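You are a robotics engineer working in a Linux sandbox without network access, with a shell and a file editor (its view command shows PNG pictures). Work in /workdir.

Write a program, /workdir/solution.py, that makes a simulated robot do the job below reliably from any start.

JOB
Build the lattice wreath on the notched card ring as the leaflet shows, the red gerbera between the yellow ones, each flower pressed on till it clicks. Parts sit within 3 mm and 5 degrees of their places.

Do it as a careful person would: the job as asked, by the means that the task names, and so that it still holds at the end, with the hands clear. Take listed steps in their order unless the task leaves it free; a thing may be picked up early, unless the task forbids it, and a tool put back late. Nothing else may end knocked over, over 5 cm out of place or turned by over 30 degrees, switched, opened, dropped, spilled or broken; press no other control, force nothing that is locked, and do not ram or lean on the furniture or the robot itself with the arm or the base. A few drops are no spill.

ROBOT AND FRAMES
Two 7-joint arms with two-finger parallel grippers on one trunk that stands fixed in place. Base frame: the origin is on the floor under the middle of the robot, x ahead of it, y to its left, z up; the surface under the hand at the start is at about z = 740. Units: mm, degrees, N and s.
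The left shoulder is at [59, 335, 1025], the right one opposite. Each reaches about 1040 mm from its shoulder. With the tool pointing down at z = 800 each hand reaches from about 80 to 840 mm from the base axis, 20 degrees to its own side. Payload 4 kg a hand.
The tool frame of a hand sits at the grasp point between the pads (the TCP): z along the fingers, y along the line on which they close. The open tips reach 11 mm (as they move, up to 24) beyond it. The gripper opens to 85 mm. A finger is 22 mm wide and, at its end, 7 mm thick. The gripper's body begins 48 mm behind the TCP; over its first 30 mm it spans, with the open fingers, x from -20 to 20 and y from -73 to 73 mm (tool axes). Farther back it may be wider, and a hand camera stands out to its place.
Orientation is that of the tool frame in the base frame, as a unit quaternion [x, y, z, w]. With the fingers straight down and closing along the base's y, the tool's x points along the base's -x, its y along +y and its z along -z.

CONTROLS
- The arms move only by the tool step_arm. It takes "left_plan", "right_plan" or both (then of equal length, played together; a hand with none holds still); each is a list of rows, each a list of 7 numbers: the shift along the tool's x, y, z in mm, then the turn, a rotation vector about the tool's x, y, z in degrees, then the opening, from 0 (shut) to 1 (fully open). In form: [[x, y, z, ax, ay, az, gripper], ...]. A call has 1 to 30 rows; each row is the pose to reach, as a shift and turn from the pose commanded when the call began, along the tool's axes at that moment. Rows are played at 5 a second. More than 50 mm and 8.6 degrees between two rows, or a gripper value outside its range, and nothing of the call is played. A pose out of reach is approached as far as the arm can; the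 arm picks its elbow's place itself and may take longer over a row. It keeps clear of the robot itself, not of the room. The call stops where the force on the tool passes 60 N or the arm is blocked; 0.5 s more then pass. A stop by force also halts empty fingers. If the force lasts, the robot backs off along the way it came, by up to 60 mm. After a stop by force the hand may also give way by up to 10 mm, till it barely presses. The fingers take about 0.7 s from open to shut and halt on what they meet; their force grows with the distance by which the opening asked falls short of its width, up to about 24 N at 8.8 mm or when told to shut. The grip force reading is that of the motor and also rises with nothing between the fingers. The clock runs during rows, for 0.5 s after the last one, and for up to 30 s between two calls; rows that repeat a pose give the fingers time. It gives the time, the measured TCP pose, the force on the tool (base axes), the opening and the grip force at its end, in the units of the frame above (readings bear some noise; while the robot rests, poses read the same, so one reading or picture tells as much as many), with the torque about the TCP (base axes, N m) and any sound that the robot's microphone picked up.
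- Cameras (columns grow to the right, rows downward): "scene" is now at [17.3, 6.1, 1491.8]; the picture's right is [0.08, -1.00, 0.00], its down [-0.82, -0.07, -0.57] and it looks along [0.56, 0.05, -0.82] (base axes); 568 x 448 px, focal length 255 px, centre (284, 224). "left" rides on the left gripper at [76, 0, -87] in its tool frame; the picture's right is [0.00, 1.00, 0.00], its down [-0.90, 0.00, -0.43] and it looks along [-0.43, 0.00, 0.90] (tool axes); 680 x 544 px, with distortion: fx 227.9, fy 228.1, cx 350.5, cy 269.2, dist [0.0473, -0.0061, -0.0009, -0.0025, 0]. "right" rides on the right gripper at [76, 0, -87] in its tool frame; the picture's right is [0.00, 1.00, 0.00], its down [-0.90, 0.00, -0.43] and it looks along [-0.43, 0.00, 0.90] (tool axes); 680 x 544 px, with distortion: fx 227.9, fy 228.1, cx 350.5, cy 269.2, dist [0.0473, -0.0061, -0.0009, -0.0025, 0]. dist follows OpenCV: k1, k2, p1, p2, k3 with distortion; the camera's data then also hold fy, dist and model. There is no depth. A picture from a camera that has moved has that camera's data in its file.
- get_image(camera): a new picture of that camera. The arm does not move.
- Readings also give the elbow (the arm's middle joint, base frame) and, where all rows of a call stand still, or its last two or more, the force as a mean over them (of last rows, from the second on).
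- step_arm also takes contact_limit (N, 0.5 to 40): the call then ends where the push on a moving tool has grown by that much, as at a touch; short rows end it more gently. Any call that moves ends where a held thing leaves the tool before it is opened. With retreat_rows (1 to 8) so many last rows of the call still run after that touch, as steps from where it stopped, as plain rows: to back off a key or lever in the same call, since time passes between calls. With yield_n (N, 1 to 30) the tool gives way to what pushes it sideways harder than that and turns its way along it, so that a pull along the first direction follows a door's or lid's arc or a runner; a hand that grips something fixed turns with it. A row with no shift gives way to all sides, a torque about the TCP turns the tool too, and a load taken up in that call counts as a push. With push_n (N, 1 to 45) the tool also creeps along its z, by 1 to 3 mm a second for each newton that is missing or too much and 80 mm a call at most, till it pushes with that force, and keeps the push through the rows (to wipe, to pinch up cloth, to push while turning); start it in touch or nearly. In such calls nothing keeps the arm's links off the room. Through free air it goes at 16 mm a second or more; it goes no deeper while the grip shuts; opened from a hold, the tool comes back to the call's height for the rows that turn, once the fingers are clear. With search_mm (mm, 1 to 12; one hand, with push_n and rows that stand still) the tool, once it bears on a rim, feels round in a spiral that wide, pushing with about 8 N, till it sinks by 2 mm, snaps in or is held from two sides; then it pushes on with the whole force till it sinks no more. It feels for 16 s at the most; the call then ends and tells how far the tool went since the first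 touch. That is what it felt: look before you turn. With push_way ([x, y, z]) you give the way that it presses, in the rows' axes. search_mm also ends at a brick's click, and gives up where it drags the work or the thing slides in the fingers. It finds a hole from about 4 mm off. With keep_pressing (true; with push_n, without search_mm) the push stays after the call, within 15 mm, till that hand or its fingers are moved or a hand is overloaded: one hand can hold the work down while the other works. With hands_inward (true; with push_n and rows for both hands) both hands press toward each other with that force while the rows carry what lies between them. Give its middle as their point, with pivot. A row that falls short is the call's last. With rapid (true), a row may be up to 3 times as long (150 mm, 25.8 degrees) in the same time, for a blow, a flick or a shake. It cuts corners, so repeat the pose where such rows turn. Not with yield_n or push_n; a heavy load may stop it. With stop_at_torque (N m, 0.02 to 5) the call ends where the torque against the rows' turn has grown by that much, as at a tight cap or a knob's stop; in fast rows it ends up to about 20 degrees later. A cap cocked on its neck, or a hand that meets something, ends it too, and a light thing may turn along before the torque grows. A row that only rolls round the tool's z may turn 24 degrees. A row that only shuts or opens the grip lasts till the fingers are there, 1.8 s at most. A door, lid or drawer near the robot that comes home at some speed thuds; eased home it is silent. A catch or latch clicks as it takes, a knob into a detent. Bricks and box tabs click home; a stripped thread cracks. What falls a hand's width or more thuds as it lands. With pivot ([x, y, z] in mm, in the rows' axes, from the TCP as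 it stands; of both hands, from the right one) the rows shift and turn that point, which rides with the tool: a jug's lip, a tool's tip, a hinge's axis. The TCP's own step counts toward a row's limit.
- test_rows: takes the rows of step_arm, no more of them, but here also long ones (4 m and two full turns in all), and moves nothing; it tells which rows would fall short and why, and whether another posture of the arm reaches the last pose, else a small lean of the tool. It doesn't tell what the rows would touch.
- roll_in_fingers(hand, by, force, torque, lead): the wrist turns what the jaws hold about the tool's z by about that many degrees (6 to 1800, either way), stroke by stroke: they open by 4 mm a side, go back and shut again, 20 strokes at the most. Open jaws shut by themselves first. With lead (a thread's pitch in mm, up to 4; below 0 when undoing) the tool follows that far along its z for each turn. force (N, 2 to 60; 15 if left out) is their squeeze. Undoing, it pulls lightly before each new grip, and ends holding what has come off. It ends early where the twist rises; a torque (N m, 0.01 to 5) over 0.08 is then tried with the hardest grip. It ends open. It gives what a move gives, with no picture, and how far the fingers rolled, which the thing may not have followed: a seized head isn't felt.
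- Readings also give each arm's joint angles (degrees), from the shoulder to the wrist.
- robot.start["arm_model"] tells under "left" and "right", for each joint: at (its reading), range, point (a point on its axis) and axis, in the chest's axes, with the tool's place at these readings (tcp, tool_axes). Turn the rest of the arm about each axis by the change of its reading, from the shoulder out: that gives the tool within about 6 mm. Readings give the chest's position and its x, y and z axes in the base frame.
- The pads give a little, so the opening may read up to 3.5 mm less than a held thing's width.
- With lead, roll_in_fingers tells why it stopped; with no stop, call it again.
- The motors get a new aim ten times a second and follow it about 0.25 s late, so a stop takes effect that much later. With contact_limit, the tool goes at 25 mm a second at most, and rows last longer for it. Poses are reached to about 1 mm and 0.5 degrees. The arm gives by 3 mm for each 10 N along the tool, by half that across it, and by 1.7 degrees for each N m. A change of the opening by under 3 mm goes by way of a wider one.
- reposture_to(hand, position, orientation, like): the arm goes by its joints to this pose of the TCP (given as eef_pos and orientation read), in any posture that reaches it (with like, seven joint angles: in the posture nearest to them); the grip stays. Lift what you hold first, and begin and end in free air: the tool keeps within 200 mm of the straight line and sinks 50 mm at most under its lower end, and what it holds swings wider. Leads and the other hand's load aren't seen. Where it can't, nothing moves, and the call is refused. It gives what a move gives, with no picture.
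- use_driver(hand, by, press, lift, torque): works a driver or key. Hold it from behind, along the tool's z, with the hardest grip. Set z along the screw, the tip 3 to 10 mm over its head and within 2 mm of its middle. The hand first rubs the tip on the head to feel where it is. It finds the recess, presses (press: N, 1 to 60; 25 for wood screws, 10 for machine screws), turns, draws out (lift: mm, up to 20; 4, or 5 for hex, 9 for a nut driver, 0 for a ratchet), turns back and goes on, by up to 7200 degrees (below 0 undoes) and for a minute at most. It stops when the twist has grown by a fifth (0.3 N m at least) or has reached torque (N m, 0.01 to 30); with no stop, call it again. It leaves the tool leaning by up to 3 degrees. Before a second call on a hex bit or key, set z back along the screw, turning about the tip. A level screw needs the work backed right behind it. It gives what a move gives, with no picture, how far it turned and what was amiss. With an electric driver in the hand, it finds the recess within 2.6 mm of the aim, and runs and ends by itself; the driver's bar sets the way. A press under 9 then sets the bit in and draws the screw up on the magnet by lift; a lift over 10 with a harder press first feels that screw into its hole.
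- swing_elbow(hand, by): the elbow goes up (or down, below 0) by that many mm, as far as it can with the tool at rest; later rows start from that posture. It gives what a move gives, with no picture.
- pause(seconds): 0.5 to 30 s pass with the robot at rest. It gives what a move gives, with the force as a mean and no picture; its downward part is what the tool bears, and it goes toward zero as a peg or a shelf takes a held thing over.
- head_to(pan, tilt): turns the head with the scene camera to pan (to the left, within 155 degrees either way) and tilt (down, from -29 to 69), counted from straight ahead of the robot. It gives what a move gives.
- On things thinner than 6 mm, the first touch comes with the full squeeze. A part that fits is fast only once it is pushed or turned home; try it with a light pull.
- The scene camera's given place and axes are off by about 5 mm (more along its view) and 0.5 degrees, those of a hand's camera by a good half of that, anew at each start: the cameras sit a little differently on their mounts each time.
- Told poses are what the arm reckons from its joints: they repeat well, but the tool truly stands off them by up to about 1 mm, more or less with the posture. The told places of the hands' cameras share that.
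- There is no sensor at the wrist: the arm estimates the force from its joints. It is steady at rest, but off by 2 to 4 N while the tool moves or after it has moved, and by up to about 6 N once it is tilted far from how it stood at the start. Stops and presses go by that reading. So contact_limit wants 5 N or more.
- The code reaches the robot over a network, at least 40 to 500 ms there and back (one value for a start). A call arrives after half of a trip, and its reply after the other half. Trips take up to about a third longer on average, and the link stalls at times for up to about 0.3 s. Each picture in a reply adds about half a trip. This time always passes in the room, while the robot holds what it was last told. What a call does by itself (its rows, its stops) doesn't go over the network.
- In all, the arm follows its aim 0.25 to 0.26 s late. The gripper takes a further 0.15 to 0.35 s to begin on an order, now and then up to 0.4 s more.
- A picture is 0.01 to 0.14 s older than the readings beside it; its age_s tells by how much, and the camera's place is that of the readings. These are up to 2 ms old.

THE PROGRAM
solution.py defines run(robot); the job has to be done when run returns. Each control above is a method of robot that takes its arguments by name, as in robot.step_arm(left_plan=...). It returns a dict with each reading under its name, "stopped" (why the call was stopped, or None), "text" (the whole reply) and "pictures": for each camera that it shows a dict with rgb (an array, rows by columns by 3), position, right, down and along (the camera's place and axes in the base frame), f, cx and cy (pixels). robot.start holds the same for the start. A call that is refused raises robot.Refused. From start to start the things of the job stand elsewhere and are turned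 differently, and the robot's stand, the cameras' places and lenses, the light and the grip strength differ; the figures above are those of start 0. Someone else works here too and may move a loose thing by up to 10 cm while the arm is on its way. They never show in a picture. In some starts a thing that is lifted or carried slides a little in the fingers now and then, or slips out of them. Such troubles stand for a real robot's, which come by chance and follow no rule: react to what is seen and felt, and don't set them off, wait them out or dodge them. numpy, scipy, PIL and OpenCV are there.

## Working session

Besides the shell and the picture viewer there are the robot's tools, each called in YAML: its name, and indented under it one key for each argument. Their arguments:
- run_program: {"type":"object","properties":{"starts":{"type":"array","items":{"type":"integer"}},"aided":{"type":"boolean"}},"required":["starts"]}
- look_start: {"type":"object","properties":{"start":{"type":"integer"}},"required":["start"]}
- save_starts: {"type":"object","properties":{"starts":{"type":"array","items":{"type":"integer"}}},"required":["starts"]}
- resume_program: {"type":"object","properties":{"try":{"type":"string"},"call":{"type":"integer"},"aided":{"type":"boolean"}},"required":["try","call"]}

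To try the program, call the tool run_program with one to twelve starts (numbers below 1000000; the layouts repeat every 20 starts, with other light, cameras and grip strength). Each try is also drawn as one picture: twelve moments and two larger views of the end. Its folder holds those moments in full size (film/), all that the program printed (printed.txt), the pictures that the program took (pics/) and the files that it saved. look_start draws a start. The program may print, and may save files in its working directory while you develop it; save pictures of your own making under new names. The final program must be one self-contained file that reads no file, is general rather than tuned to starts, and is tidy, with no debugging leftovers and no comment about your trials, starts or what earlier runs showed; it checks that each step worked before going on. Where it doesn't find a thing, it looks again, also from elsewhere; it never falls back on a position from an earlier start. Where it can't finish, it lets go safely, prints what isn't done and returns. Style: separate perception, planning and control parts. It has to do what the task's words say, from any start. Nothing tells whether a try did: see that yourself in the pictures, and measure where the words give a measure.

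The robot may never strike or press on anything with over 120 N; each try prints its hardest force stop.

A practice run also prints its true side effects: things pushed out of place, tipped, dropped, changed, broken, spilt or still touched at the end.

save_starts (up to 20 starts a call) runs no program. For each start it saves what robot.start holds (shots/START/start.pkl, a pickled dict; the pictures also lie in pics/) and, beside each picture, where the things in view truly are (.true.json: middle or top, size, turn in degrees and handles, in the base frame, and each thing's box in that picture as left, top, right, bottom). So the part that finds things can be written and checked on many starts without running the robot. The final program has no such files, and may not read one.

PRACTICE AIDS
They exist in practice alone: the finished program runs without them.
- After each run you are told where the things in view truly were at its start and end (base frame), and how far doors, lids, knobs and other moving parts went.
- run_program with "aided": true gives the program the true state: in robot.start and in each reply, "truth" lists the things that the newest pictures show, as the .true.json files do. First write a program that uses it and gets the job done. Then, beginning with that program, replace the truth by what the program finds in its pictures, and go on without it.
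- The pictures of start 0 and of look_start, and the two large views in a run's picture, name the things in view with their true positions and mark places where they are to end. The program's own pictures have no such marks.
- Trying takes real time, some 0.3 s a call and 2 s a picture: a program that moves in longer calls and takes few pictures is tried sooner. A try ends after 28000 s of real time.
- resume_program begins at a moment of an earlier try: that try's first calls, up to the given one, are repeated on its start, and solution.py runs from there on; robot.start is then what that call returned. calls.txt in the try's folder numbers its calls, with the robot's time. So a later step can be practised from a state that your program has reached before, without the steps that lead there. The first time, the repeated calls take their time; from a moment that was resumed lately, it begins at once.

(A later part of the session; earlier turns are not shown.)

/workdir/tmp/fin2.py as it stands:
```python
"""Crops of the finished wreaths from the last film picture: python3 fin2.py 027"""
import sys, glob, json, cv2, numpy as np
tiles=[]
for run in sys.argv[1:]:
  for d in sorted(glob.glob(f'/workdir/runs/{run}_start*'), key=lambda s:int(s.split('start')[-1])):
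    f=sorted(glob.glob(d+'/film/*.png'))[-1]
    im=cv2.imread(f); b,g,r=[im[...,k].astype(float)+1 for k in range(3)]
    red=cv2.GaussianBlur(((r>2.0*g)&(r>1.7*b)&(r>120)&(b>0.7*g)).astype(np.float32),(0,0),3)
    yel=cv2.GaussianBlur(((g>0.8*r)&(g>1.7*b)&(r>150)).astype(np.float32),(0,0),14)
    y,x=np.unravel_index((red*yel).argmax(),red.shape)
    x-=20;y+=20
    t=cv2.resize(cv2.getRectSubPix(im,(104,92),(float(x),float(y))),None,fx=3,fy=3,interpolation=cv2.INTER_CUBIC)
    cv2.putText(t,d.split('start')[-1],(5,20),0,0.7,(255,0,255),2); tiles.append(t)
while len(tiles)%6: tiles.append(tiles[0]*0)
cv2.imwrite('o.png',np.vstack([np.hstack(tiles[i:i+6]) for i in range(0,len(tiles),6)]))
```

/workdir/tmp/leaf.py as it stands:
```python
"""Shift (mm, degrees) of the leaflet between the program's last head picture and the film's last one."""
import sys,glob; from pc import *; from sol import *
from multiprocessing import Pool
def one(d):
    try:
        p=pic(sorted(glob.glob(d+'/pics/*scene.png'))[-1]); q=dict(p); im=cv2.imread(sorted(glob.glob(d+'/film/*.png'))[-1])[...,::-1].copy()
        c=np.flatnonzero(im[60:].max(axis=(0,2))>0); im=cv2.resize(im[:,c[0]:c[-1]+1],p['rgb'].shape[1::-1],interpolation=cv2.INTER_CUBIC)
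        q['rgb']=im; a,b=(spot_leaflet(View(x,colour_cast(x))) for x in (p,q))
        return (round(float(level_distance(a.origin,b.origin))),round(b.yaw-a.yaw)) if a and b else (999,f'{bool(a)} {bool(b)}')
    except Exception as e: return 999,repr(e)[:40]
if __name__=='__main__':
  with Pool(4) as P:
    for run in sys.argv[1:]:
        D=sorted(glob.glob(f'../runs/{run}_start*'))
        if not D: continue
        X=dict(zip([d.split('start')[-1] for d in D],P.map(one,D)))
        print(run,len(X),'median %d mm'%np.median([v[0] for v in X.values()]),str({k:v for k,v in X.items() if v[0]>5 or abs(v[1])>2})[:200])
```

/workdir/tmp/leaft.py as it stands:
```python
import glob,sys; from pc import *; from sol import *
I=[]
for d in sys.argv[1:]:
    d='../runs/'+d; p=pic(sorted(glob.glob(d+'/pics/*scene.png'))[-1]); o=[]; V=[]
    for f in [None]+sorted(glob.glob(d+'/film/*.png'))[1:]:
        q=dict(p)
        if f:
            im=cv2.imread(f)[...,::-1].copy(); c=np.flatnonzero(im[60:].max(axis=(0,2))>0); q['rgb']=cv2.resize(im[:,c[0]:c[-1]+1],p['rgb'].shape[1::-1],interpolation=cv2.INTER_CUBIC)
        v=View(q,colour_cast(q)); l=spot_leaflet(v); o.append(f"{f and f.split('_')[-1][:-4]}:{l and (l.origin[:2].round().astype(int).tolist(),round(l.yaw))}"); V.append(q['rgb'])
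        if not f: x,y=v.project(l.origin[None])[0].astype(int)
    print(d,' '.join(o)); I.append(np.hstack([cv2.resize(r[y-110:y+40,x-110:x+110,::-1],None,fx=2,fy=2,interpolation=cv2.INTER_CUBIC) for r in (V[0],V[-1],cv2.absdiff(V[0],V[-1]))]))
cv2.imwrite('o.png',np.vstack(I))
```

run_program:
  starts: [2064,2065,2066,2067,2068,2069,2070,2071,2072,2073,2074,2075]

```text
start 2064: the program ran to its end; ended at 727 s after 428 calls; force stops 0; side effects: none; picture: runs/046_start2064/film.png
truly, at the start (base frame, mm): notched card ring middle [379.0, -58.0, 766.0], turned -88.0 degrees; long lattice stick middle [379.0, -241.0, 757.0], turned 0.0 degrees; long lattice stick middle [379.0, -268.0, 757.0], turned 0.0 degrees; long lattice stick middle [380.0, -295.0, 757.0], turned 0.0 degrees; short lattice stick middle [381.0, -403.0, 757.0], turned 0.0 degrees; short lattice stick middle [385.0, -580.0, 743.0], turned -19.0 degrees; long lattice stick middle [380.0, -322.0, 757.0], turned 0.0 degrees; long lattice stick middle [380.0, -349.0, 757.0], turned 0.0 degrees; long lattice stick middle [380.0, -376.0, 757.0], turned 0.0 degrees; short lattice stick middle [381.0, -457.0, 757.0], turned 0.0 degrees; short lattice stick middle [602.0, -401.0, 746.0], turned 82.0 degrees; bronze plait middle [395.0, 298.0, 747.0], turned -89.0 degrees; fern sprig middle [579.0, -11.0, 744.0], turned -99.0 degrees; fern sprig middle [649.0, -22.0, 744.0], turned 85.0 degrees; fern sprig middle [601.0, -174.0, 744.0], turned 40.0 degrees; fern sprig middle [577.0, -495.0, 744.0], turned 102.0 degrees
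truly, at the end (base frame, mm): notched card ring middle [383.0, -68.0, 766.0], turned -87.0 degrees; long lattice stick middle [383.0, -68.0, 748.0], turned 93.0 degrees; long lattice stick middle [421.0, -66.0, 748.0], turned 93.0 degrees; long lattice stick middle [345.0, -70.0, 748.0], turned 93.0 degrees; short lattice stick middle [307.0, -72.0, 748.0], turned 93.0 degrees; short lattice stick middle [379.0, 8.0, 755.0], turned 3.0 degrees; long lattice stick middle [382.0, -68.0, 755.0], turned 3.0 degrees; long lattice stick middle [386.0, -106.0, 755.0], turned 3.0 degrees; long lattice stick middle [381.0, -29.0, 755.0], turned 3.0 degrees; short lattice stick middle [387.0, -143.0, 755.0], turned 3.0 degrees; short lattice stick middle [459.0, -64.0, 748.0], turned 93.0 degrees; bronze plait middle [383.0, -68.0, 767.0], turned -87.0 degrees; fern sprig middle [363.0, -196.0, 778.0], turned -179.0 degrees; fern sprig middle [253.0, -61.0, 778.0], turned -103.0 degrees; fern sprig middle [507.0, -33.0, 778.0], turned 96.0 degrees; fern sprig middle [363.0, 61.0, 778.0], turned 19.0 degrees
The wreath is built.

start 2065: the program ran to its end; ended at 768 s after 404 calls; force stops 0; side effects: none; picture: runs/046_start2065/film.png
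truly, at the start (base frame, mm): notched card ring middle [434.0, 19.0, 766.0], turned -92.0 degrees; long lattice stick middle [441.0, -176.0, 757.0], turned -8.0 degrees; long lattice stick middle [437.0, -202.0, 757.0], turned -8.0 degrees; long lattice stick middle [433.0, -229.0, 757.0], turned -8.0 degrees; short lattice stick middle [419.0, -336.0, 757.0], turned -8.0 degrees; short lattice stick middle [415.0, -363.0, 757.0], turned -8.0 degrees; long lattice stick middle [430.0, -256.0, 757.0], turned -8.0 degrees; long lattice stick middle [426.0, -283.0, 757.0], turned -8.0 degrees; long lattice stick middle [423.0, -309.0, 757.0], turned -8.0 degrees; short lattice stick middle [649.0, -355.0, 747.0], turned 99.0 degrees; short lattice stick middle [384.0, -485.0, 746.0], turned 38.0 degrees; bronze plait middle [460.0, 378.0, 747.0], turned -91.0 degrees; fern sprig middle [653.0, 189.0, 744.0], turned -95.0 degrees; fern sprig middle [630.0, 8.0, 744.0], turned -84.0 degrees; fern sprig middle [735.0, -264.0, 744.0], turned -77.0 degrees; fern sprig middle [636.0, -343.0, 744.0], turned 177.0 degrees
truly, at the end (base frame, mm): notched card ring middle [436.0, 11.0, 766.0], turned -92.0 degrees; long lattice stick middle [436.0, 10.0, 748.0], turned 88.0 degrees; long lattice stick middle [474.0, 9.0, 748.0], turned 88.0 degrees; long lattice stick middle [398.0, 12.0, 748.0], turned 88.0 degrees; short lattice stick middle [511.0, 8.0, 748.0], turned 88.0 degrees; short lattice stick middle [360.0, 13.0, 748.0], turned 88.0 degrees; long lattice stick middle [436.0, 11.0, 755.0], turned -2.0 degrees; long lattice stick middle [434.0, -27.0, 755.0], turned -2.0 degrees; long lattice stick middle [436.0, 49.0, 755.0], turned -2.0 degrees; short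 lattice stick middle [433.0, -65.0, 755.0], turned 178.0 degrees; short lattice stick middle [438.0, 87.0, 755.0], turned 178.0 degrees; bronze plait middle [436.0, 10.0, 767.0], turned -92.0 degrees; fern sprig middle [404.0, -115.0, 778.0], turned 175.0 degrees; fern sprig middle [563.0, 35.0, 778.0], turned 91.0 degrees; fern sprig middle [427.0, 140.0, 778.0], turned 14.0 degrees; fern sprig middle [308.0, 28.0, 778.0], turned -108.0 degrees
The wreath is built.

start 2066: the program ran to its end; ended at 671 s after 423 calls; force stops 0; side effects: none; picture: runs/046_start2066/film.png
truly, at the start (base frame, mm): notched card ring middle [397.0, 0.0, 766.0], turned -90.0 degrees; long lattice stick middle [388.0, -193.0, 757.0], turned 0.0 degrees; long lattice stick middle [388.0, -220.0, 757.0], turned 0.0 degrees; long lattice stick middle [388.0, -247.0, 757.0], turned 0.0 degrees; short lattice stick middle [405.0, -538.0, 743.0], turned 11.0 degrees; short lattice stick middle [388.0, -382.0, 757.0], turned 0.0 degrees; long lattice stick middle [388.0, -274.0, 757.0], turned 0.0 degrees; long lattice stick middle [388.0, -301.0, 757.0], turned 0.0 degrees; long lattice stick middle [388.0, -328.0, 757.0], turned 0.0 degrees; short lattice stick middle [388.0, -409.0, 757.0], turned 0.0 degrees; short lattice stick middle [619.0, -387.0, 743.0], turned 83.0 degrees; bronze plait middle [401.0, 337.0, 747.0], turned -90.0 degrees; fern sprig middle [611.0, 197.0, 744.0], turned 98.0 degrees; fern sprig middle [697.0, -319.0, 744.0], turned 45.0 degrees; fern sprig middle [572.0, -209.0, 744.0], turned -40.0 degrees; fern sprig middle [599.0, -338.0, 744.0], turned -101.0 degrees
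truly, at the end (base frame, mm): notched card ring middle [391.0, 0.0, 766.0], turned -89.0 degrees; long lattice stick middle [391.0, 1.0, 748.0], turned 91.0 degrees; long lattice stick middle [429.0, 1.0, 748.0], turned 91.0 degrees; long lattice stick middle [353.0, 0.0, 748.0], turned 91.0 degrees; short lattice stick middle [390.0, 76.0, 755.0], turned -180.0 degrees; short lattice stick middle [315.0, 0.0, 748.0], turned 91.0 degrees; long lattice stick middle [390.0, 0.0, 755.0], turned -179.0 degrees; long lattice stick middle [392.0, -38.0, 755.0], turned 1.0 degrees; long lattice stick middle [390.0, 38.0, 755.0], turned 1.0 degrees; short lattice stick middle [392.0, -76.0, 755.0], turned 1.0 degrees; short lattice stick middle [467.0, 1.0, 748.0], turned 90.0 degrees; bronze plait middle [391.0, 1.0, 767.0], turned -89.0 degrees; fern sprig middle [517.0, 29.0, 778.0], turned 93.0 degrees; fern sprig middle [262.0, 13.0, 778.0], turned -105.0 degrees; fern sprig middle [376.0, 130.0, 778.0], turned 17.0 degrees; fern sprig middle [365.0, -127.0, 778.0], turned 179.0 degrees
The wreath is built.

start 2067: the program ran to its end; ended at 644 s after 413 calls; force stops 0; side effects: none; picture: runs/046_start2067/film.png
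truly, at the start (base frame, mm): notched card ring middle [397.0, -50.0, 766.0], turned -90.0 degrees; long lattice stick middle [370.0, -226.0, 757.0], turned 2.0 degrees; long lattice stick middle [371.0, -253.0, 757.0], turned 2.0 degrees; long lattice stick middle [371.0, -280.0, 757.0], turned 2.0 degrees; short lattice stick middle [375.0, -388.0, 757.0], turned 2.0 degrees; short lattice stick middle [376.0, -415.0, 757.0], turned 2.0 degrees; long lattice stick middle [372.0, -307.0, 757.0], turned 2.0 degrees; long lattice stick middle [373.0, -334.0, 757.0], turned 2.0 degrees; long lattice stick middle [374.0, -361.0, 757.0], turned 2.0 degrees; short lattice stick middle [687.0, -452.0, 743.0], turned -101.0 degrees; short lattice stick middle [462.0, -603.0, 743.0], turned 176.0 degrees; bronze plait middle [389.0, 308.0, 747.0], turned -90.0 degrees; fern sprig middle [622.0, 18.0, 744.0], turned 13.0 degrees; fern sprig middle [561.0, -345.0, 744.0], turned -87.0 degrees; fern sprig middle [652.0, -312.0, 744.0], turned -103.0 degrees; fern sprig middle [614.0, -487.0, 744.0], turned -16.0 degrees
truly, at the end (base frame, mm): notched card ring middle [409.0, -26.0, 766.0], turned -89.0 degrees; long lattice stick middle [409.0, -26.0, 748.0], turned 91.0 degrees; long lattice stick middle [447.0, -25.0, 748.0], turned 91.0 degrees; long lattice stick middle [370.0, -27.0, 748.0], turned 91.0 degrees; short lattice stick middle [484.0, -24.0, 748.0], turned 91.0 degrees; short lattice stick middle [333.0, -28.0, 748.0], turned 91.0 degrees; long lattice stick middle [409.0, -26.0, 755.0], turned 2.0 degrees; long lattice stick middle [409.0, -64.0, 755.0], turned 1.0 degrees; long lattice stick middle [407.0, 13.0, 755.0], turned 1.0 degrees; short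 lattice stick middle [407.0, 50.0, 755.0], turned 2.0 degrees; short lattice stick middle [410.0, -101.0, 755.0], turned -178.0 degrees; bronze plait middle [409.0, -26.0, 767.0], turned -88.0 degrees; fern sprig middle [279.0, -16.0, 778.0], turned -105.0 degrees; fern sprig middle [392.0, 103.0, 778.0], turned 18.0 degrees; fern sprig middle [534.0, 5.0, 778.0], turned 94.0 degrees; fern sprig middle [384.0, -153.0, 778.0], turned -180.0 degrees
The wreath is built.

start 2068: the program ran to its end; ended at 704 s after 466 calls; force stops 0; side effects: none; picture: runs/046_start2068/film.png
truly, at the start (base frame, mm): notched card ring middle [427.0, 84.0, 766.0], turned -89.0 degrees; long lattice stick middle [427.0, -114.0, 757.0], turned 1.0 degrees; long lattice stick middle [428.0, -141.0, 757.0], turned 1.0 degrees; long lattice stick middle [428.0, -168.0, 757.0], turned 1.0 degrees; short lattice stick middle [657.0, -226.0, 746.0], turned -95.0 degrees; short lattice stick middle [431.0, -303.0, 757.0], turned 1.0 degrees; long lattice stick middle [429.0, -195.0, 757.0], turned 1.0 degrees; long lattice stick middle [429.0, -222.0, 757.0], turned 1.0 degrees; long lattice stick middle [430.0, -249.0, 757.0], turned 1.0 degrees; short lattice stick middle [432.0, -330.0, 757.0], turned 1.0 degrees; short lattice stick middle [449.0, -454.0, 746.0], turned 62.0 degrees; bronze plait middle [436.0, 448.0, 747.0], turned -94.0 degrees; fern sprig middle [679.0, 86.0, 744.0], turned -86.0 degrees; fern sprig middle [674.0, -223.0, 751.0], turned -25.0 degrees; fern sprig middle [673.0, -121.0, 745.0], turned 13.0 degrees; fern sprig middle [434.0, -455.0, 752.0], turned -160.0 degrees
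truly, at the end (base frame, mm): notched card ring middle [427.0, 78.0, 766.0], turned -88.0 degrees; long lattice stick middle [427.0, 78.0, 748.0], turned 92.0 degrees; long lattice stick middle [465.0, 80.0, 748.0], turned 92.0 degrees; long lattice stick middle [389.0, 77.0, 748.0], turned 92.0 degrees; short lattice stick middle [503.0, 80.0, 748.0], turned -88.0 degrees; short lattice stick middle [351.0, 75.0, 748.0], turned 92.0 degrees; long lattice stick middle [427.0, 78.0, 755.0], turned 2.0 degrees; long lattice stick middle [428.0, 40.0, 755.0], turned 2.0 degrees; long lattice stick middle [425.0, 116.0, 755.0], turned 2.0 degrees; short lattice stick middle [430.0, 2.0, 755.0], turned 2.0 degrees; short lattice stick middle [424.0, 154.0, 755.0], turned -178.0 degrees; bronze plait middle [427.0, 77.0, 767.0], turned -88.0 degrees; fern sprig middle [297.0, 87.0, 778.0], turned -105.0 degrees; fern sprig middle [553.0, 110.0, 778.0], turned 94.0 degrees; fern sprig middle [410.0, 206.0, 778.0], turned 18.0 degrees; fern sprig middle [404.0, -50.0, 778.0], turned -180.0 degrees
Trouble with a short stick: it slipped out of the fingers
Trouble with a fern: it slipped out of the fingers
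The wreath is built.

start 2069: the program ran to its end; ended at 754 s after 408 calls; force stops 0; side effects: none; picture: runs/046_start2069/film.png
truly, at the start (base frame, mm): notched card ring middle [383.0, 35.0, 766.0], turned -86.0 degrees; long lattice stick middle [370.0, -174.0, 757.0], turned -1.0 degrees; long lattice stick middle [369.0, -201.0, 757.0], turned -1.0 degrees; long lattice stick middle [369.0, -228.0, 757.0], turned -1.0 degrees; short lattice stick middle [629.0, -238.0, 743.0], turned 167.0 degrees; short lattice stick middle [506.0, -521.0, 743.0], turned 19.0 degrees; long lattice stick middle [368.0, -255.0, 757.0], turned -1.0 degrees; long lattice stick middle [367.0, -282.0, 757.0], turned -1.0 degrees; long lattice stick middle [367.0, -309.0, 757.0], turned -1.0 degrees; short lattice stick middle [365.0, -390.0, 757.0], turned -1.0 degrees; short lattice stick middle [364.0, -417.0, 757.0], turned -1.0 degrees; bronze plait middle [400.0, 381.0, 747.0], turned -89.0 degrees; fern sprig middle [654.0, 89.0, 744.0], turned -107.0 degrees; fern sprig middle [640.0, -40.0, 744.0], turned 46.0 degrees; fern sprig middle [626.0, -155.0, 744.0], turned -3.0 degrees; fern sprig middle [609.0, -385.0, 744.0], turned 98.0 degrees
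truly, at the end (base frame, mm): notched card ring middle [391.0, 35.0, 766.0], turned -85.0 degrees; long lattice stick middle [391.0, 35.0, 748.0], turned 95.0 degrees; long lattice stick middle [429.0, 39.0, 748.0], turned 95.0 degrees; long lattice stick middle [353.0, 32.0, 748.0], turned 95.0 degrees; short lattice stick middle [467.0, 41.0, 748.0], turned -85.0 degrees; short lattice stick middle [385.0, 110.0, 755.0], turned 5.0 degrees; long lattice stick middle [391.0, 35.0, 755.0], turned -175.0 degrees; long lattice stick middle [395.0, -3.0, 755.0], turned -175.0 degrees; long lattice stick middle [388.0, 73.0, 755.0], turned -175.0 degrees; short lattice stick middle [316.0, 28.0, 748.0], turned 95.0 degrees; short lattice stick middle [399.0, -40.0, 755.0], turned 5.0 degrees; bronze plait middle [391.0, 36.0, 767.0], turned -85.0 degrees; fern sprig middle [262.0, 36.0, 778.0], turned -101.0 degrees; fern sprig middle [375.0, -94.0, 778.0], turned -176.0 degrees; fern sprig middle [367.0, 162.0, 778.0], turned 21.0 degrees; fern sprig middle [515.0, 74.0, 778.0], turned 97.0 degrees
The wreath is built.

start 2070: the program ran to its end; ended at 692 s after 425 calls; force stops 0; side effects: none; picture: runs/046_start2070/film.png
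truly, at the start (base frame, mm): notched card ring middle [442.0, 8.0, 766.0], turned -90.0 degrees; long lattice stick middle [420.0, -176.0, 757.0], turned 2.0 degrees; long lattice stick middle [421.0, -203.0, 757.0], turned 2.0 degrees; long lattice stick middle [422.0, -230.0, 757.0], turned 2.0 degrees; short lattice stick middle [426.0, -338.0, 757.0], turned 2.0 degrees; short lattice stick middle [426.0, -365.0, 757.0], turned 2.0 degrees; long lattice stick middle [423.0, -257.0, 757.0], turned 2.0 degrees; long lattice stick middle [424.0, -284.0, 757.0], turned 2.0 degrees; long lattice stick middle [425.0, -311.0, 757.0], turned 2.0 degrees; short lattice stick middle [427.0, -392.0, 757.0], turned 2.0 degrees; short lattice stick middle [695.0, -334.0, 746.0], turned -109.0 degrees; bronze plait middle [443.0, 389.0, 747.0], turned -86.0 degrees; fern sprig middle [678.0, 151.0, 744.0], turned -112.0 degrees; fern sprig middle [642.0, 16.0, 744.0], turned -104.0 degrees; fern sprig middle [697.0, -193.0, 744.0], turned 170.0 degrees; fern sprig middle [659.0, -419.0, 744.0], turned -173.0 degrees
truly, at the end (base frame, mm): notched card ring middle [441.0, 10.0, 766.0], turned -91.0 degrees; long lattice stick middle [441.0, 9.0, 748.0], turned 89.0 degrees; long lattice stick middle [479.0, 9.0, 748.0], turned 89.0 degrees; long lattice stick middle [403.0, 10.0, 748.0], turned 89.0 degrees; short lattice stick middle [517.0, 8.0, 748.0], turned 89.0 degrees; short lattice stick middle [365.0, 10.0, 748.0], turned 89.0 degrees; long lattice stick middle [442.0, 10.0, 755.0], turned -1.0 degrees; long lattice stick middle [441.0, -28.0, 755.0], turned -1.0 degrees; long lattice stick middle [442.0, 48.0, 755.0], turned -1.0 degrees; short lattice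 stick middle [441.0, -66.0, 755.0], turned -1.0 degrees; short lattice stick middle [442.0, 86.0, 755.0], turned -1.0 degrees; bronze plait middle [441.0, 10.0, 767.0], turned -90.0 degrees; fern sprig middle [430.0, 139.0, 778.0], turned 16.0 degrees; fern sprig middle [412.0, -116.0, 778.0], turned 177.0 degrees; fern sprig middle [568.0, 36.0, 778.0], turned 91.0 degrees; fern sprig middle [313.0, 25.0, 778.0], turned -106.0 degrees
Trouble with a fern: the fingers closed to 0 mm, not 16
Trouble with a fern: it slipped out of the fingers
The wreath is built.

start 2071: the program ran to its end; ended at 769 s after 423 calls; force stops 0; side effects: none; picture: runs/046_start2071/film.png
truly, at the start (base frame, mm): notched card ring middle [397.0, 0.0, 766.0], turned -90.0 degrees; long lattice stick middle [394.0, -185.0, 757.0], turned 6.0 degrees; long lattice stick middle [397.0, -212.0, 757.0], turned 6.0 degrees; long lattice stick middle [400.0, -239.0, 757.0], turned 6.0 degrees; short lattice stick middle [411.0, -346.0, 757.0], turned 6.0 degrees; short lattice stick middle [608.0, -167.0, 748.0], turned -102.0 degrees; long lattice stick middle [402.0, -266.0, 757.0], turned 6.0 degrees; long lattice stick middle [405.0, -292.0, 757.0], turned 6.0 degrees; long lattice stick middle [408.0, -319.0, 757.0], turned 6.0 degrees; short lattice stick middle [382.0, -531.0, 743.0], turned 7.0 degrees; short lattice stick middle [419.0, -427.0, 757.0], turned 6.0 degrees; bronze plait middle [393.0, 334.0, 747.0], turned -91.0 degrees; fern sprig middle [609.0, 107.0, 744.0], turned -91.0 degrees; fern sprig middle [629.0, -101.0, 744.0], turned -85.0 degrees; fern sprig middle [677.0, -322.0, 744.0], turned 24.0 degrees; fern sprig middle [645.0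, -415.0, 744.0], turned -14.0 degrees
truly, at the end (base frame, mm): notched card ring middle [404.0, -8.0, 766.0], turned -88.0 degrees; long lattice stick middle [404.0, -8.0, 748.0], turned 92.0 degrees; long lattice stick middle [442.0, -7.0, 748.0], turned 92.0 degrees; long lattice stick middle [366.0, -10.0, 748.0], turned 92.0 degrees; short lattice stick middle [480.0, -5.0, 748.0], turned 93.0 degrees; short lattice stick middle [328.0, -11.0, 748.0], turned -88.0 degrees; long lattice stick middle [404.0, -8.0, 755.0], turned 2.0 degrees; long lattice stick middle [406.0, -46.0, 755.0], turned 2.0 degrees; long lattice stick middle [403.0, 30.0, 755.0], turned 2.0 degrees; short lattice stick middle [401.0, 68.0, 755.0], turned 2.0 degrees; short lattice stick middle [408.0, -84.0, 755.0], turned 2.0 degrees; bronze plait middle [404.0, -9.0, 767.0], turned -88.0 degrees; fern sprig middle [275.0, 0.0, 778.0], turned -104.0 degrees; fern sprig middle [386.0, 120.0, 778.0], turned 18.0 degrees; fern sprig middle [529.0, 25.0, 778.0], turned 95.0 degrees; fern sprig middle [382.0, -137.0, 778.0], turned -177.0 degrees
The wreath is built.

start 2072: the program ran to its end; ended at 692 s after 413 calls; force stops 0; side effects: none; picture: runs/046_start2072/film.png
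truly, at the start (base frame, mm): notched card ring middle [537.0, 44.0, 766.0], turned -89.0 degrees; long lattice stick middle [517.0, -143.0, 757.0], turned -1.0 degrees; long lattice stick middle [516.0, -170.0, 757.0], turned -1.0 degrees; long lattice stick middle [516.0, -197.0, 757.0], turned -1.0 degrees; short lattice stick middle [513.0, -305.0, 757.0], turned -1.0 degrees; short lattice stick middle [513.0, -332.0, 757.0], turned -1.0 degrees; long lattice stick middle [515.0, -224.0, 757.0], turned -1.0 degrees; long lattice stick middle [514.0, -251.0, 757.0], turned -1.0 degrees; long lattice stick middle [514.0, -278.0, 757.0], turned -1.0 degrees; short lattice stick middle [777.0, -225.0, 743.0], turned 49.0 degrees; short lattice stick middle [536.0, -471.0, 746.0], turned -77.0 degrees; bronze plait middle [553.0, 389.0, 747.0], turned -94.0 degrees; fern sprig middle [745.0, 171.0, 744.0], turned 91.0 degrees; fern sprig middle [728.0, 21.0, 744.0], turned -82.0 degrees; fern sprig middle [769.0, -195.0, 744.0], turned 32.0 degrees; fern sprig middle [717.0, -366.0, 744.0], turned 163.0 degrees
truly, at the end (base frame, mm): notched card ring middle [535.0, 47.0, 766.0], turned -87.0 degrees; long lattice stick middle [535.0, 47.0, 748.0], turned -87.0 degrees; long lattice stick middle [572.0, 49.0, 748.0], turned -87.0 degrees; long lattice stick middle [497.0, 46.0, 748.0], turned 93.0 degrees; short lattice stick middle [611.0, 51.0, 748.0], turned -88.0 degrees; short lattice stick middle [459.0, 44.0, 748.0], turned 93.0 degrees; long lattice stick middle [535.0, 47.0, 755.0], turned 3.0 degrees; long lattice stick middle [536.0, 9.0, 755.0], turned 3.0 degrees; long lattice stick middle [533.0, 85.0, 755.0], turned 3.0 degrees; short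 lattice stick middle [531.0, 123.0, 755.0], turned 3.0 degrees; short lattice stick middle [539.0, -29.0, 755.0], turned -177.0 degrees; bronze plait middle [535.0, 48.0, 767.0], turned -87.0 degrees; fern sprig middle [515.0, 176.0, 778.0], turned 19.0 degrees; fern sprig middle [405.0, 54.0, 778.0], turned -104.0 degrees; fern sprig middle [660.0, 80.0, 778.0], turned 95.0 degrees; fern sprig middle [514.0, -81.0, 778.0], turned -179.0 degrees
The wreath is built.

start 2073: the program ran to its end; ended at 734 s after 406 calls; force stops 0; side effects: none; picture: runs/046_start2073/film.png
truly, at the start (base frame, mm): notched card ring middle [485.0, 142.0, 766.0], turned -90.0 degrees; long lattice stick middle [487.0, -50.0, 757.0], turned -1.0 degrees; long lattice stick middle [486.0, -77.0, 757.0], turned -1.0 degrees; long lattice stick middle [486.0, -104.0, 757.0], turned -1.0 degrees; short lattice stick middle [678.0, -378.0, 743.0], turned 112.0 degrees; short lattice stick middle [752.0, -274.0, 743.0], turned 74.0 degrees; long lattice stick middle [485.0, -131.0, 757.0], turned -1.0 degrees; long lattice stick middle [485.0, -158.0, 757.0], turned -1.0 degrees; long lattice stick middle [484.0, -185.0, 757.0], turned -1.0 degrees; short lattice stick middle [473.0, -404.0, 743.0], turned 161.0 degrees; short lattice stick middle [482.0, -292.0, 757.0], turned -1.0 degrees; bronze plait middle [486.0, 487.0, 747.0], turned -90.0 degrees; fern sprig middle [721.0, 413.0, 744.0], turned 44.0 degrees; fern sprig middle [700.0, 81.0, 744.0], turned 93.0 degrees; fern sprig middle [702.0, -59.0, 744.0], turned 118.0 degrees; fern sprig middle [666.0, -274.0, 744.0], turned 108.0 degrees
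truly, at the end (base frame, mm): notched card ring middle [482.0, 144.0, 766.0], turned -89.0 degrees; long lattice stick middle [483.0, 106.0, 755.0], turned 1.0 degrees; long lattice stick middle [481.0, 182.0, 755.0], turned -179.0 degrees; long lattice stick middle [482.0, 145.0, 748.0], turned -89.0 degrees; short lattice stick middle [483.0, 68.0, 755.0], turned 1.0 degrees; short lattice stick middle [480.0, 220.0, 755.0], turned -179.0 degrees; long lattice stick middle [520.0, 145.0, 748.0], turned -89.0 degrees; long lattice stick middle [444.0, 144.0, 748.0], turned 91.0 degrees; long lattice stick middle [482.0, 144.0, 755.0], turned -179.0 degrees; short lattice stick middle [406.0, 143.0, 748.0], turned -89.0 degrees; short lattice stick middle [558.0, 145.0, 748.0], turned -89.0 degrees; bronze plait middle [482.0, 144.0, 767.0], turned -89.0 degrees; fern sprig middle [608.0, 173.0, 778.0], turned 93.0 degrees; fern sprig middle [467.0, 273.0, 778.0], turned 17.0 degrees; fern sprig middle [457.0, 16.0, 778.0], turned 179.0 degrees; fern sprig middle [353.0, 156.0, 778.0], turned -105.0 degrees
The wreath is built.

start 2074: the program ran to its end; ended at 763 s after 427 calls; force stops 0; side effects: none; picture: runs/046_start2074/film.png
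truly, at the start (base frame, mm): notched card ring middle [382.0, 145.0, 766.0], turned -89.0 degrees; long lattice stick middle [376.0, -38.0, 757.0], turned 4.0 degrees; long lattice stick middle [378.0, -65.0, 757.0], turned 4.0 degrees; long lattice stick middle [380.0, -92.0, 757.0], turned 4.0 degrees; short lattice stick middle [387.0, -200.0, 757.0], turned 4.0 degrees; short lattice stick middle [636.0, -139.0, 743.0], turned 106.0 degrees; long lattice stick middle [381.0, -119.0, 757.0], turned 4.0 degrees; long lattice stick middle [383.0, -146.0, 757.0], turned 4.0 degrees; long lattice stick middle [385.0, -173.0, 757.0], turned 4.0 degrees; short lattice stick middle [390.0, -253.0, 757.0], turned 4.0 degrees; short lattice stick middle [344.0, -377.0, 743.0], turned -161.0 degrees; bronze plait middle [401.0, 482.0, 747.0], turned -89.0 degrees; fern sprig middle [667.0, 302.0, 744.0], turned 87.0 degrees; fern sprig middle [601.0, 86.0, 744.0], turned -72.0 degrees; fern sprig middle [638.0, -59.0, 749.0], turned -16.0 degrees; fern sprig middle [557.0, -291.0, 744.0], turned -86.0 degrees
truly, at the end (base frame, mm): notched card ring middle [385.0, 144.0, 766.0], turned -89.0 degrees; long lattice stick middle [386.0, 106.0, 755.0], turned 1.0 degrees; long lattice stick middle [384.0, 182.0, 755.0], turned 1.0 degrees; long lattice stick middle [385.0, 143.0, 748.0], turned 91.0 degrees; short lattice stick middle [461.0, 146.0, 748.0], turned 91.0 degrees; short lattice stick middle [387.0, 67.0, 755.0], turned -179.0 degrees; long lattice stick middle [423.0, 144.0, 748.0], turned 91.0 degrees; long lattice stick middle [347.0, 142.0, 748.0], turned 91.0 degrees; long lattice stick middle [385.0, 144.0, 755.0], turned 1.0 degrees; short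 lattice stick middle [309.0, 141.0, 748.0], turned 91.0 degrees; short lattice stick middle [384.0, 220.0, 755.0], turned 1.0 degrees; bronze plait middle [386.0, 143.0, 767.0], turned -89.0 degrees; fern sprig middle [360.0, 16.0, 778.0], turned 179.0 degrees; fern sprig middle [511.0, 174.0, 778.0], turned 93.0 degrees; fern sprig middle [369.0, 272.0, 778.0], turned 17.0 degrees; fern sprig middle [255.0, 155.0, 778.0], turned -105.0 degrees
The wreath is built.

start 2075: the program ran to its end; ended at 765 s after 406 calls; force stops 0; side effects: none; picture: runs/046_start2075/film.png
truly, at the start (base frame, mm): notched card ring middle [497.0, 50.0, 766.0], turned -90.0 degrees; long lattice stick middle [464.0, -156.0, 757.0], turned 0.0 degrees; long lattice stick middle [464.0, -183.0, 757.0], turned 0.0 degrees; long lattice stick middle [464.0, -210.0, 757.0], turned 0.0 degrees; short lattice stick middle [680.0, -222.0, 743.0], turned -104.0 degrees; short lattice stick middle [464.0, -345.0, 757.0], turned 0.0 degrees; long lattice stick middle [464.0, -237.0, 757.0], turned 0.0 degrees; long lattice stick middle [464.0, -264.0, 757.0], turned 0.0 degrees; long lattice stick middle [464.0, -291.0, 757.0], turned 0.0 degrees; short lattice stick middle [464.0, -372.0, 757.0], turned 0.0 degrees; short lattice stick middle [619.0, -462.0, 743.0], turned 11.0 degrees; bronze plait middle [507.0, 393.0, 747.0], turned -97.0 degrees; fern sprig middle [711.0, 149.0, 744.0], turned -60.0 degrees; fern sprig middle [714.0, -93.0, 747.0], turned 118.0 degrees; fern sprig middle [734.0, -233.0, 744.0], turned 8.0 degrees; fern sprig middle [722.0, -364.0, 744.0], turned -94.0 degrees
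truly, at the end (base frame, mm): notched card ring middle [498.0, 43.0, 766.0], turned -89.0 degrees; long lattice stick middle [498.0, 43.0, 748.0], turned 91.0 degrees; long lattice stick middle [537.0, 43.0, 748.0], turned -89.0 degrees; long lattice stick middle [460.0, 42.0, 748.0], turned 91.0 degrees; short lattice stick middle [574.0, 44.0, 748.0], turned -89.0 degrees; short lattice stick middle [422.0, 42.0, 748.0], turned 91.0 degrees; long lattice stick middle [498.0, 43.0, 755.0], turned 1.0 degrees; long lattice stick middle [498.0, 5.0, 755.0], turned 1.0 degrees; long lattice stick middle [498.0, 81.0, 755.0], turned 1.0 degrees; short lattice stick middle [500.0, -33.0, 755.0], turned 1.0 degrees; short lattice stick middle [497.0, 119.0, 755.0], turned 1.0 degrees; bronze plait middle [499.0, 42.0, 767.0], turned -89.0 degrees; fern sprig middle [369.0, 54.0, 778.0], turned -105.0 degrees; fern sprig middle [624.0, 72.0, 778.0], turned 93.0 degrees; fern sprig middle [483.0, 171.0, 778.0], turned 16.0 degrees; fern sprig middle [473.0, -85.0, 778.0], turned 179.0 degrees
Trouble with a fern: it slipped out of the fingers
The wreath is built.
```

```bash
cd /workdir/tmp; python3 fin2.py 046; python3 leaf.py 046; cat tol.py; python3 tol.py <<E
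2064 383 -68 -87 383 -68 -87 363 -196 -179 253 -61 -103 507 -33 96 363 61 19
2065 436 11 -92 436 10 -92 404 -115 175 563 35 91 427 140 14 308 28 -108
2066 391 0 -89 391 1 -89 517 29 93 262 13 -105 376 130 17 365 -127 179
2067 409 -26 -89 409 -26 -88 279 -16 -105 392 103 18 534 5 94 384 -153 -180
2068 427 78 -88 427 77 -88 297 87 -105 553 110 94 410 206 18 404 -50 -180
2069 391 35 -85 391 36 -85 262 36 -101 375 -94 -176 367 162 21 515 74 97
2070 441 10 -91 441 10 -90 430 139 16 412 -116 177 568 36 91 313 25 -106
2071 404 -8 -88 404 -9 -88 275 0 -104 386 120 18 529 25 95 382 -137 -177
2072 535 47 -87 535 48 -87 515 176 19 405 54 -104 660 80 95 514 -81 -179
2073 482 144 -89 482 144 -89 608 173 93 467 273 17 457 16 179 353 156 -105
2074 385 144 -89 386 143 -89 360 16 179 511 174 93 369 272 17 255 155 -105
2075 498 43 -89 499 42 -89 369 54 -105 624 72 93 483 171 16 473 -85 179
E
```

```text
046 12 median 2 mm {'2065': (8, 2)}
"""stdin rows: start  ring x y yaw  plait x y yaw  4 x (fern x y yaw)"""
import sys
from sol import *
for line in sys.stdin:
    s,*a=line.split(); a=np.array(a,float).reshape(-1,3)
    R=Frame.level([*a[0,:2],0],a[0,2]+90).inverse(); out=[]
    for x,y,yaw in a[2:]:
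        p=R([x,y,0]); f=min(map(fern_seat,FERN_TURNS),key=lambda f:level_distance(f([46.5,0,0]),p))
        out.append((level_distance(f([46.5,0,0]),p),abs(wrap(yaw+R.yaw-f.yaw))))
    print(s,'plait %.1f mm %.0f deg'%(level_distance(a[1],a[0]),abs(a[1,2]-a[0,2])),'ferns %.1f mm %.1f deg'%tuple(np.max(out,axis=0)))
2064 plait 0.0 mm 0 deg ferns 1.9 mm 1.2 deg
2065 plait 1.0 mm 0 deg ferns 1.5 mm 1.2 deg
2066 plait 1.0 mm 0 deg ferns 2.0 mm 0.2 deg
2067 plait 0.0 mm 1 deg ferns 2.2 mm 1.2 deg
2068 plait 1.0 mm 0 deg ferns 1.2 mm 0.8 deg
2069 plait 1.0 mm 0 deg ferns 1.4 mm 0.8 deg
2070 plait 0.0 mm 1 deg ferns 1.2 mm 1.2 deg
2071 plait 1.0 mm 0 deg ferns 1.7 mm 2.8 deg
2072 plait 1.0 mm 0 deg ferns 1.0 mm 0.8 deg
2073 plait 0.0 mm 0 deg ferns 1.0 mm 0.2 deg
2074 plait 1.4 mm 0 deg ferns 1.1 mm 0.2 deg
2075 plait 1.4 mm 0 deg ferns 1.2 mm 1.2 deg
```

View /workdir/tmp/o.png

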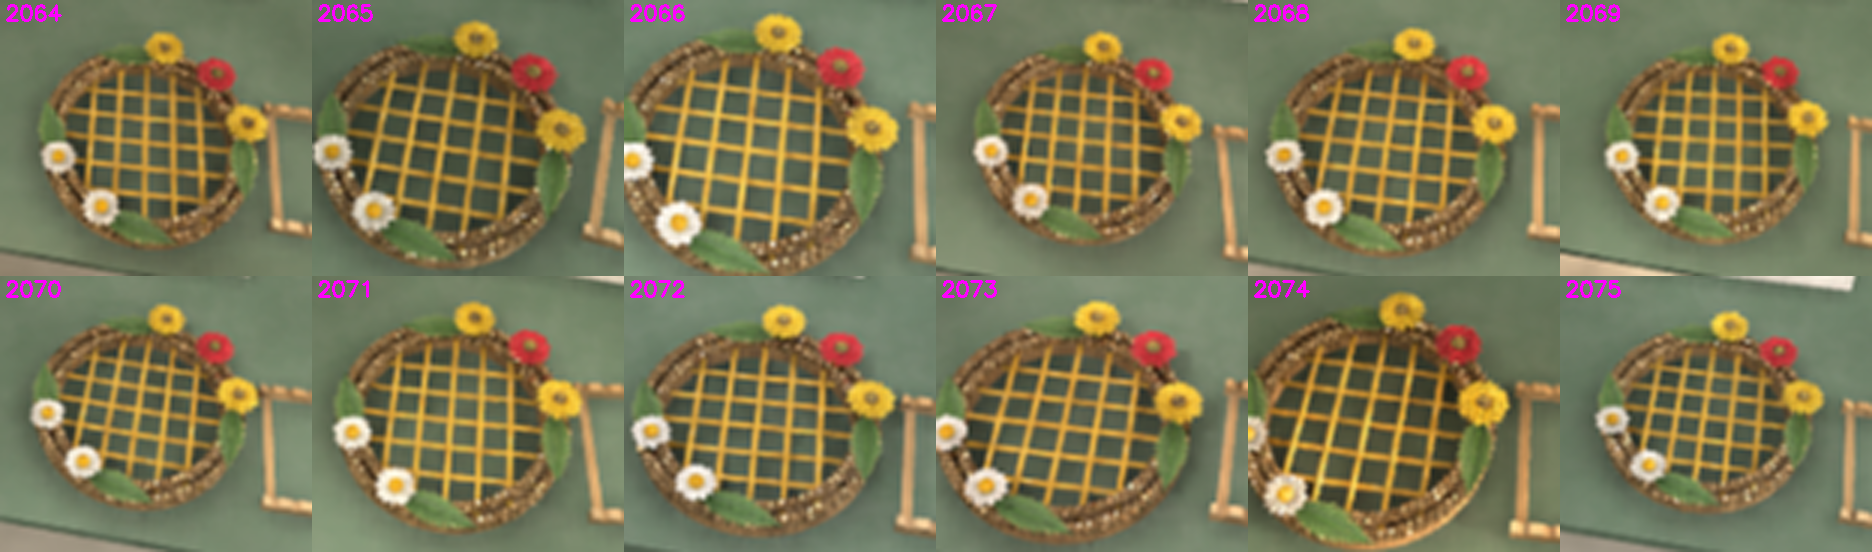

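```bash
cd /workdir/tmp; python3 leaft.py 046_start2065
```

```text
../runs/046_start2065 None:([726, 42], -4) 29s:([725, 41], -4) 57s:([725, 41], -4) 102s:([725, 41], -4) 131s:([725, 41], -4) 187s:([708, 66], -14) 235s:([793, -377], 26) 330s:([719, 41], -6) 412s:([725, 41], -4) 571s:([723, 27], 0) 671s:None 768s:([726, 34], -2)
```

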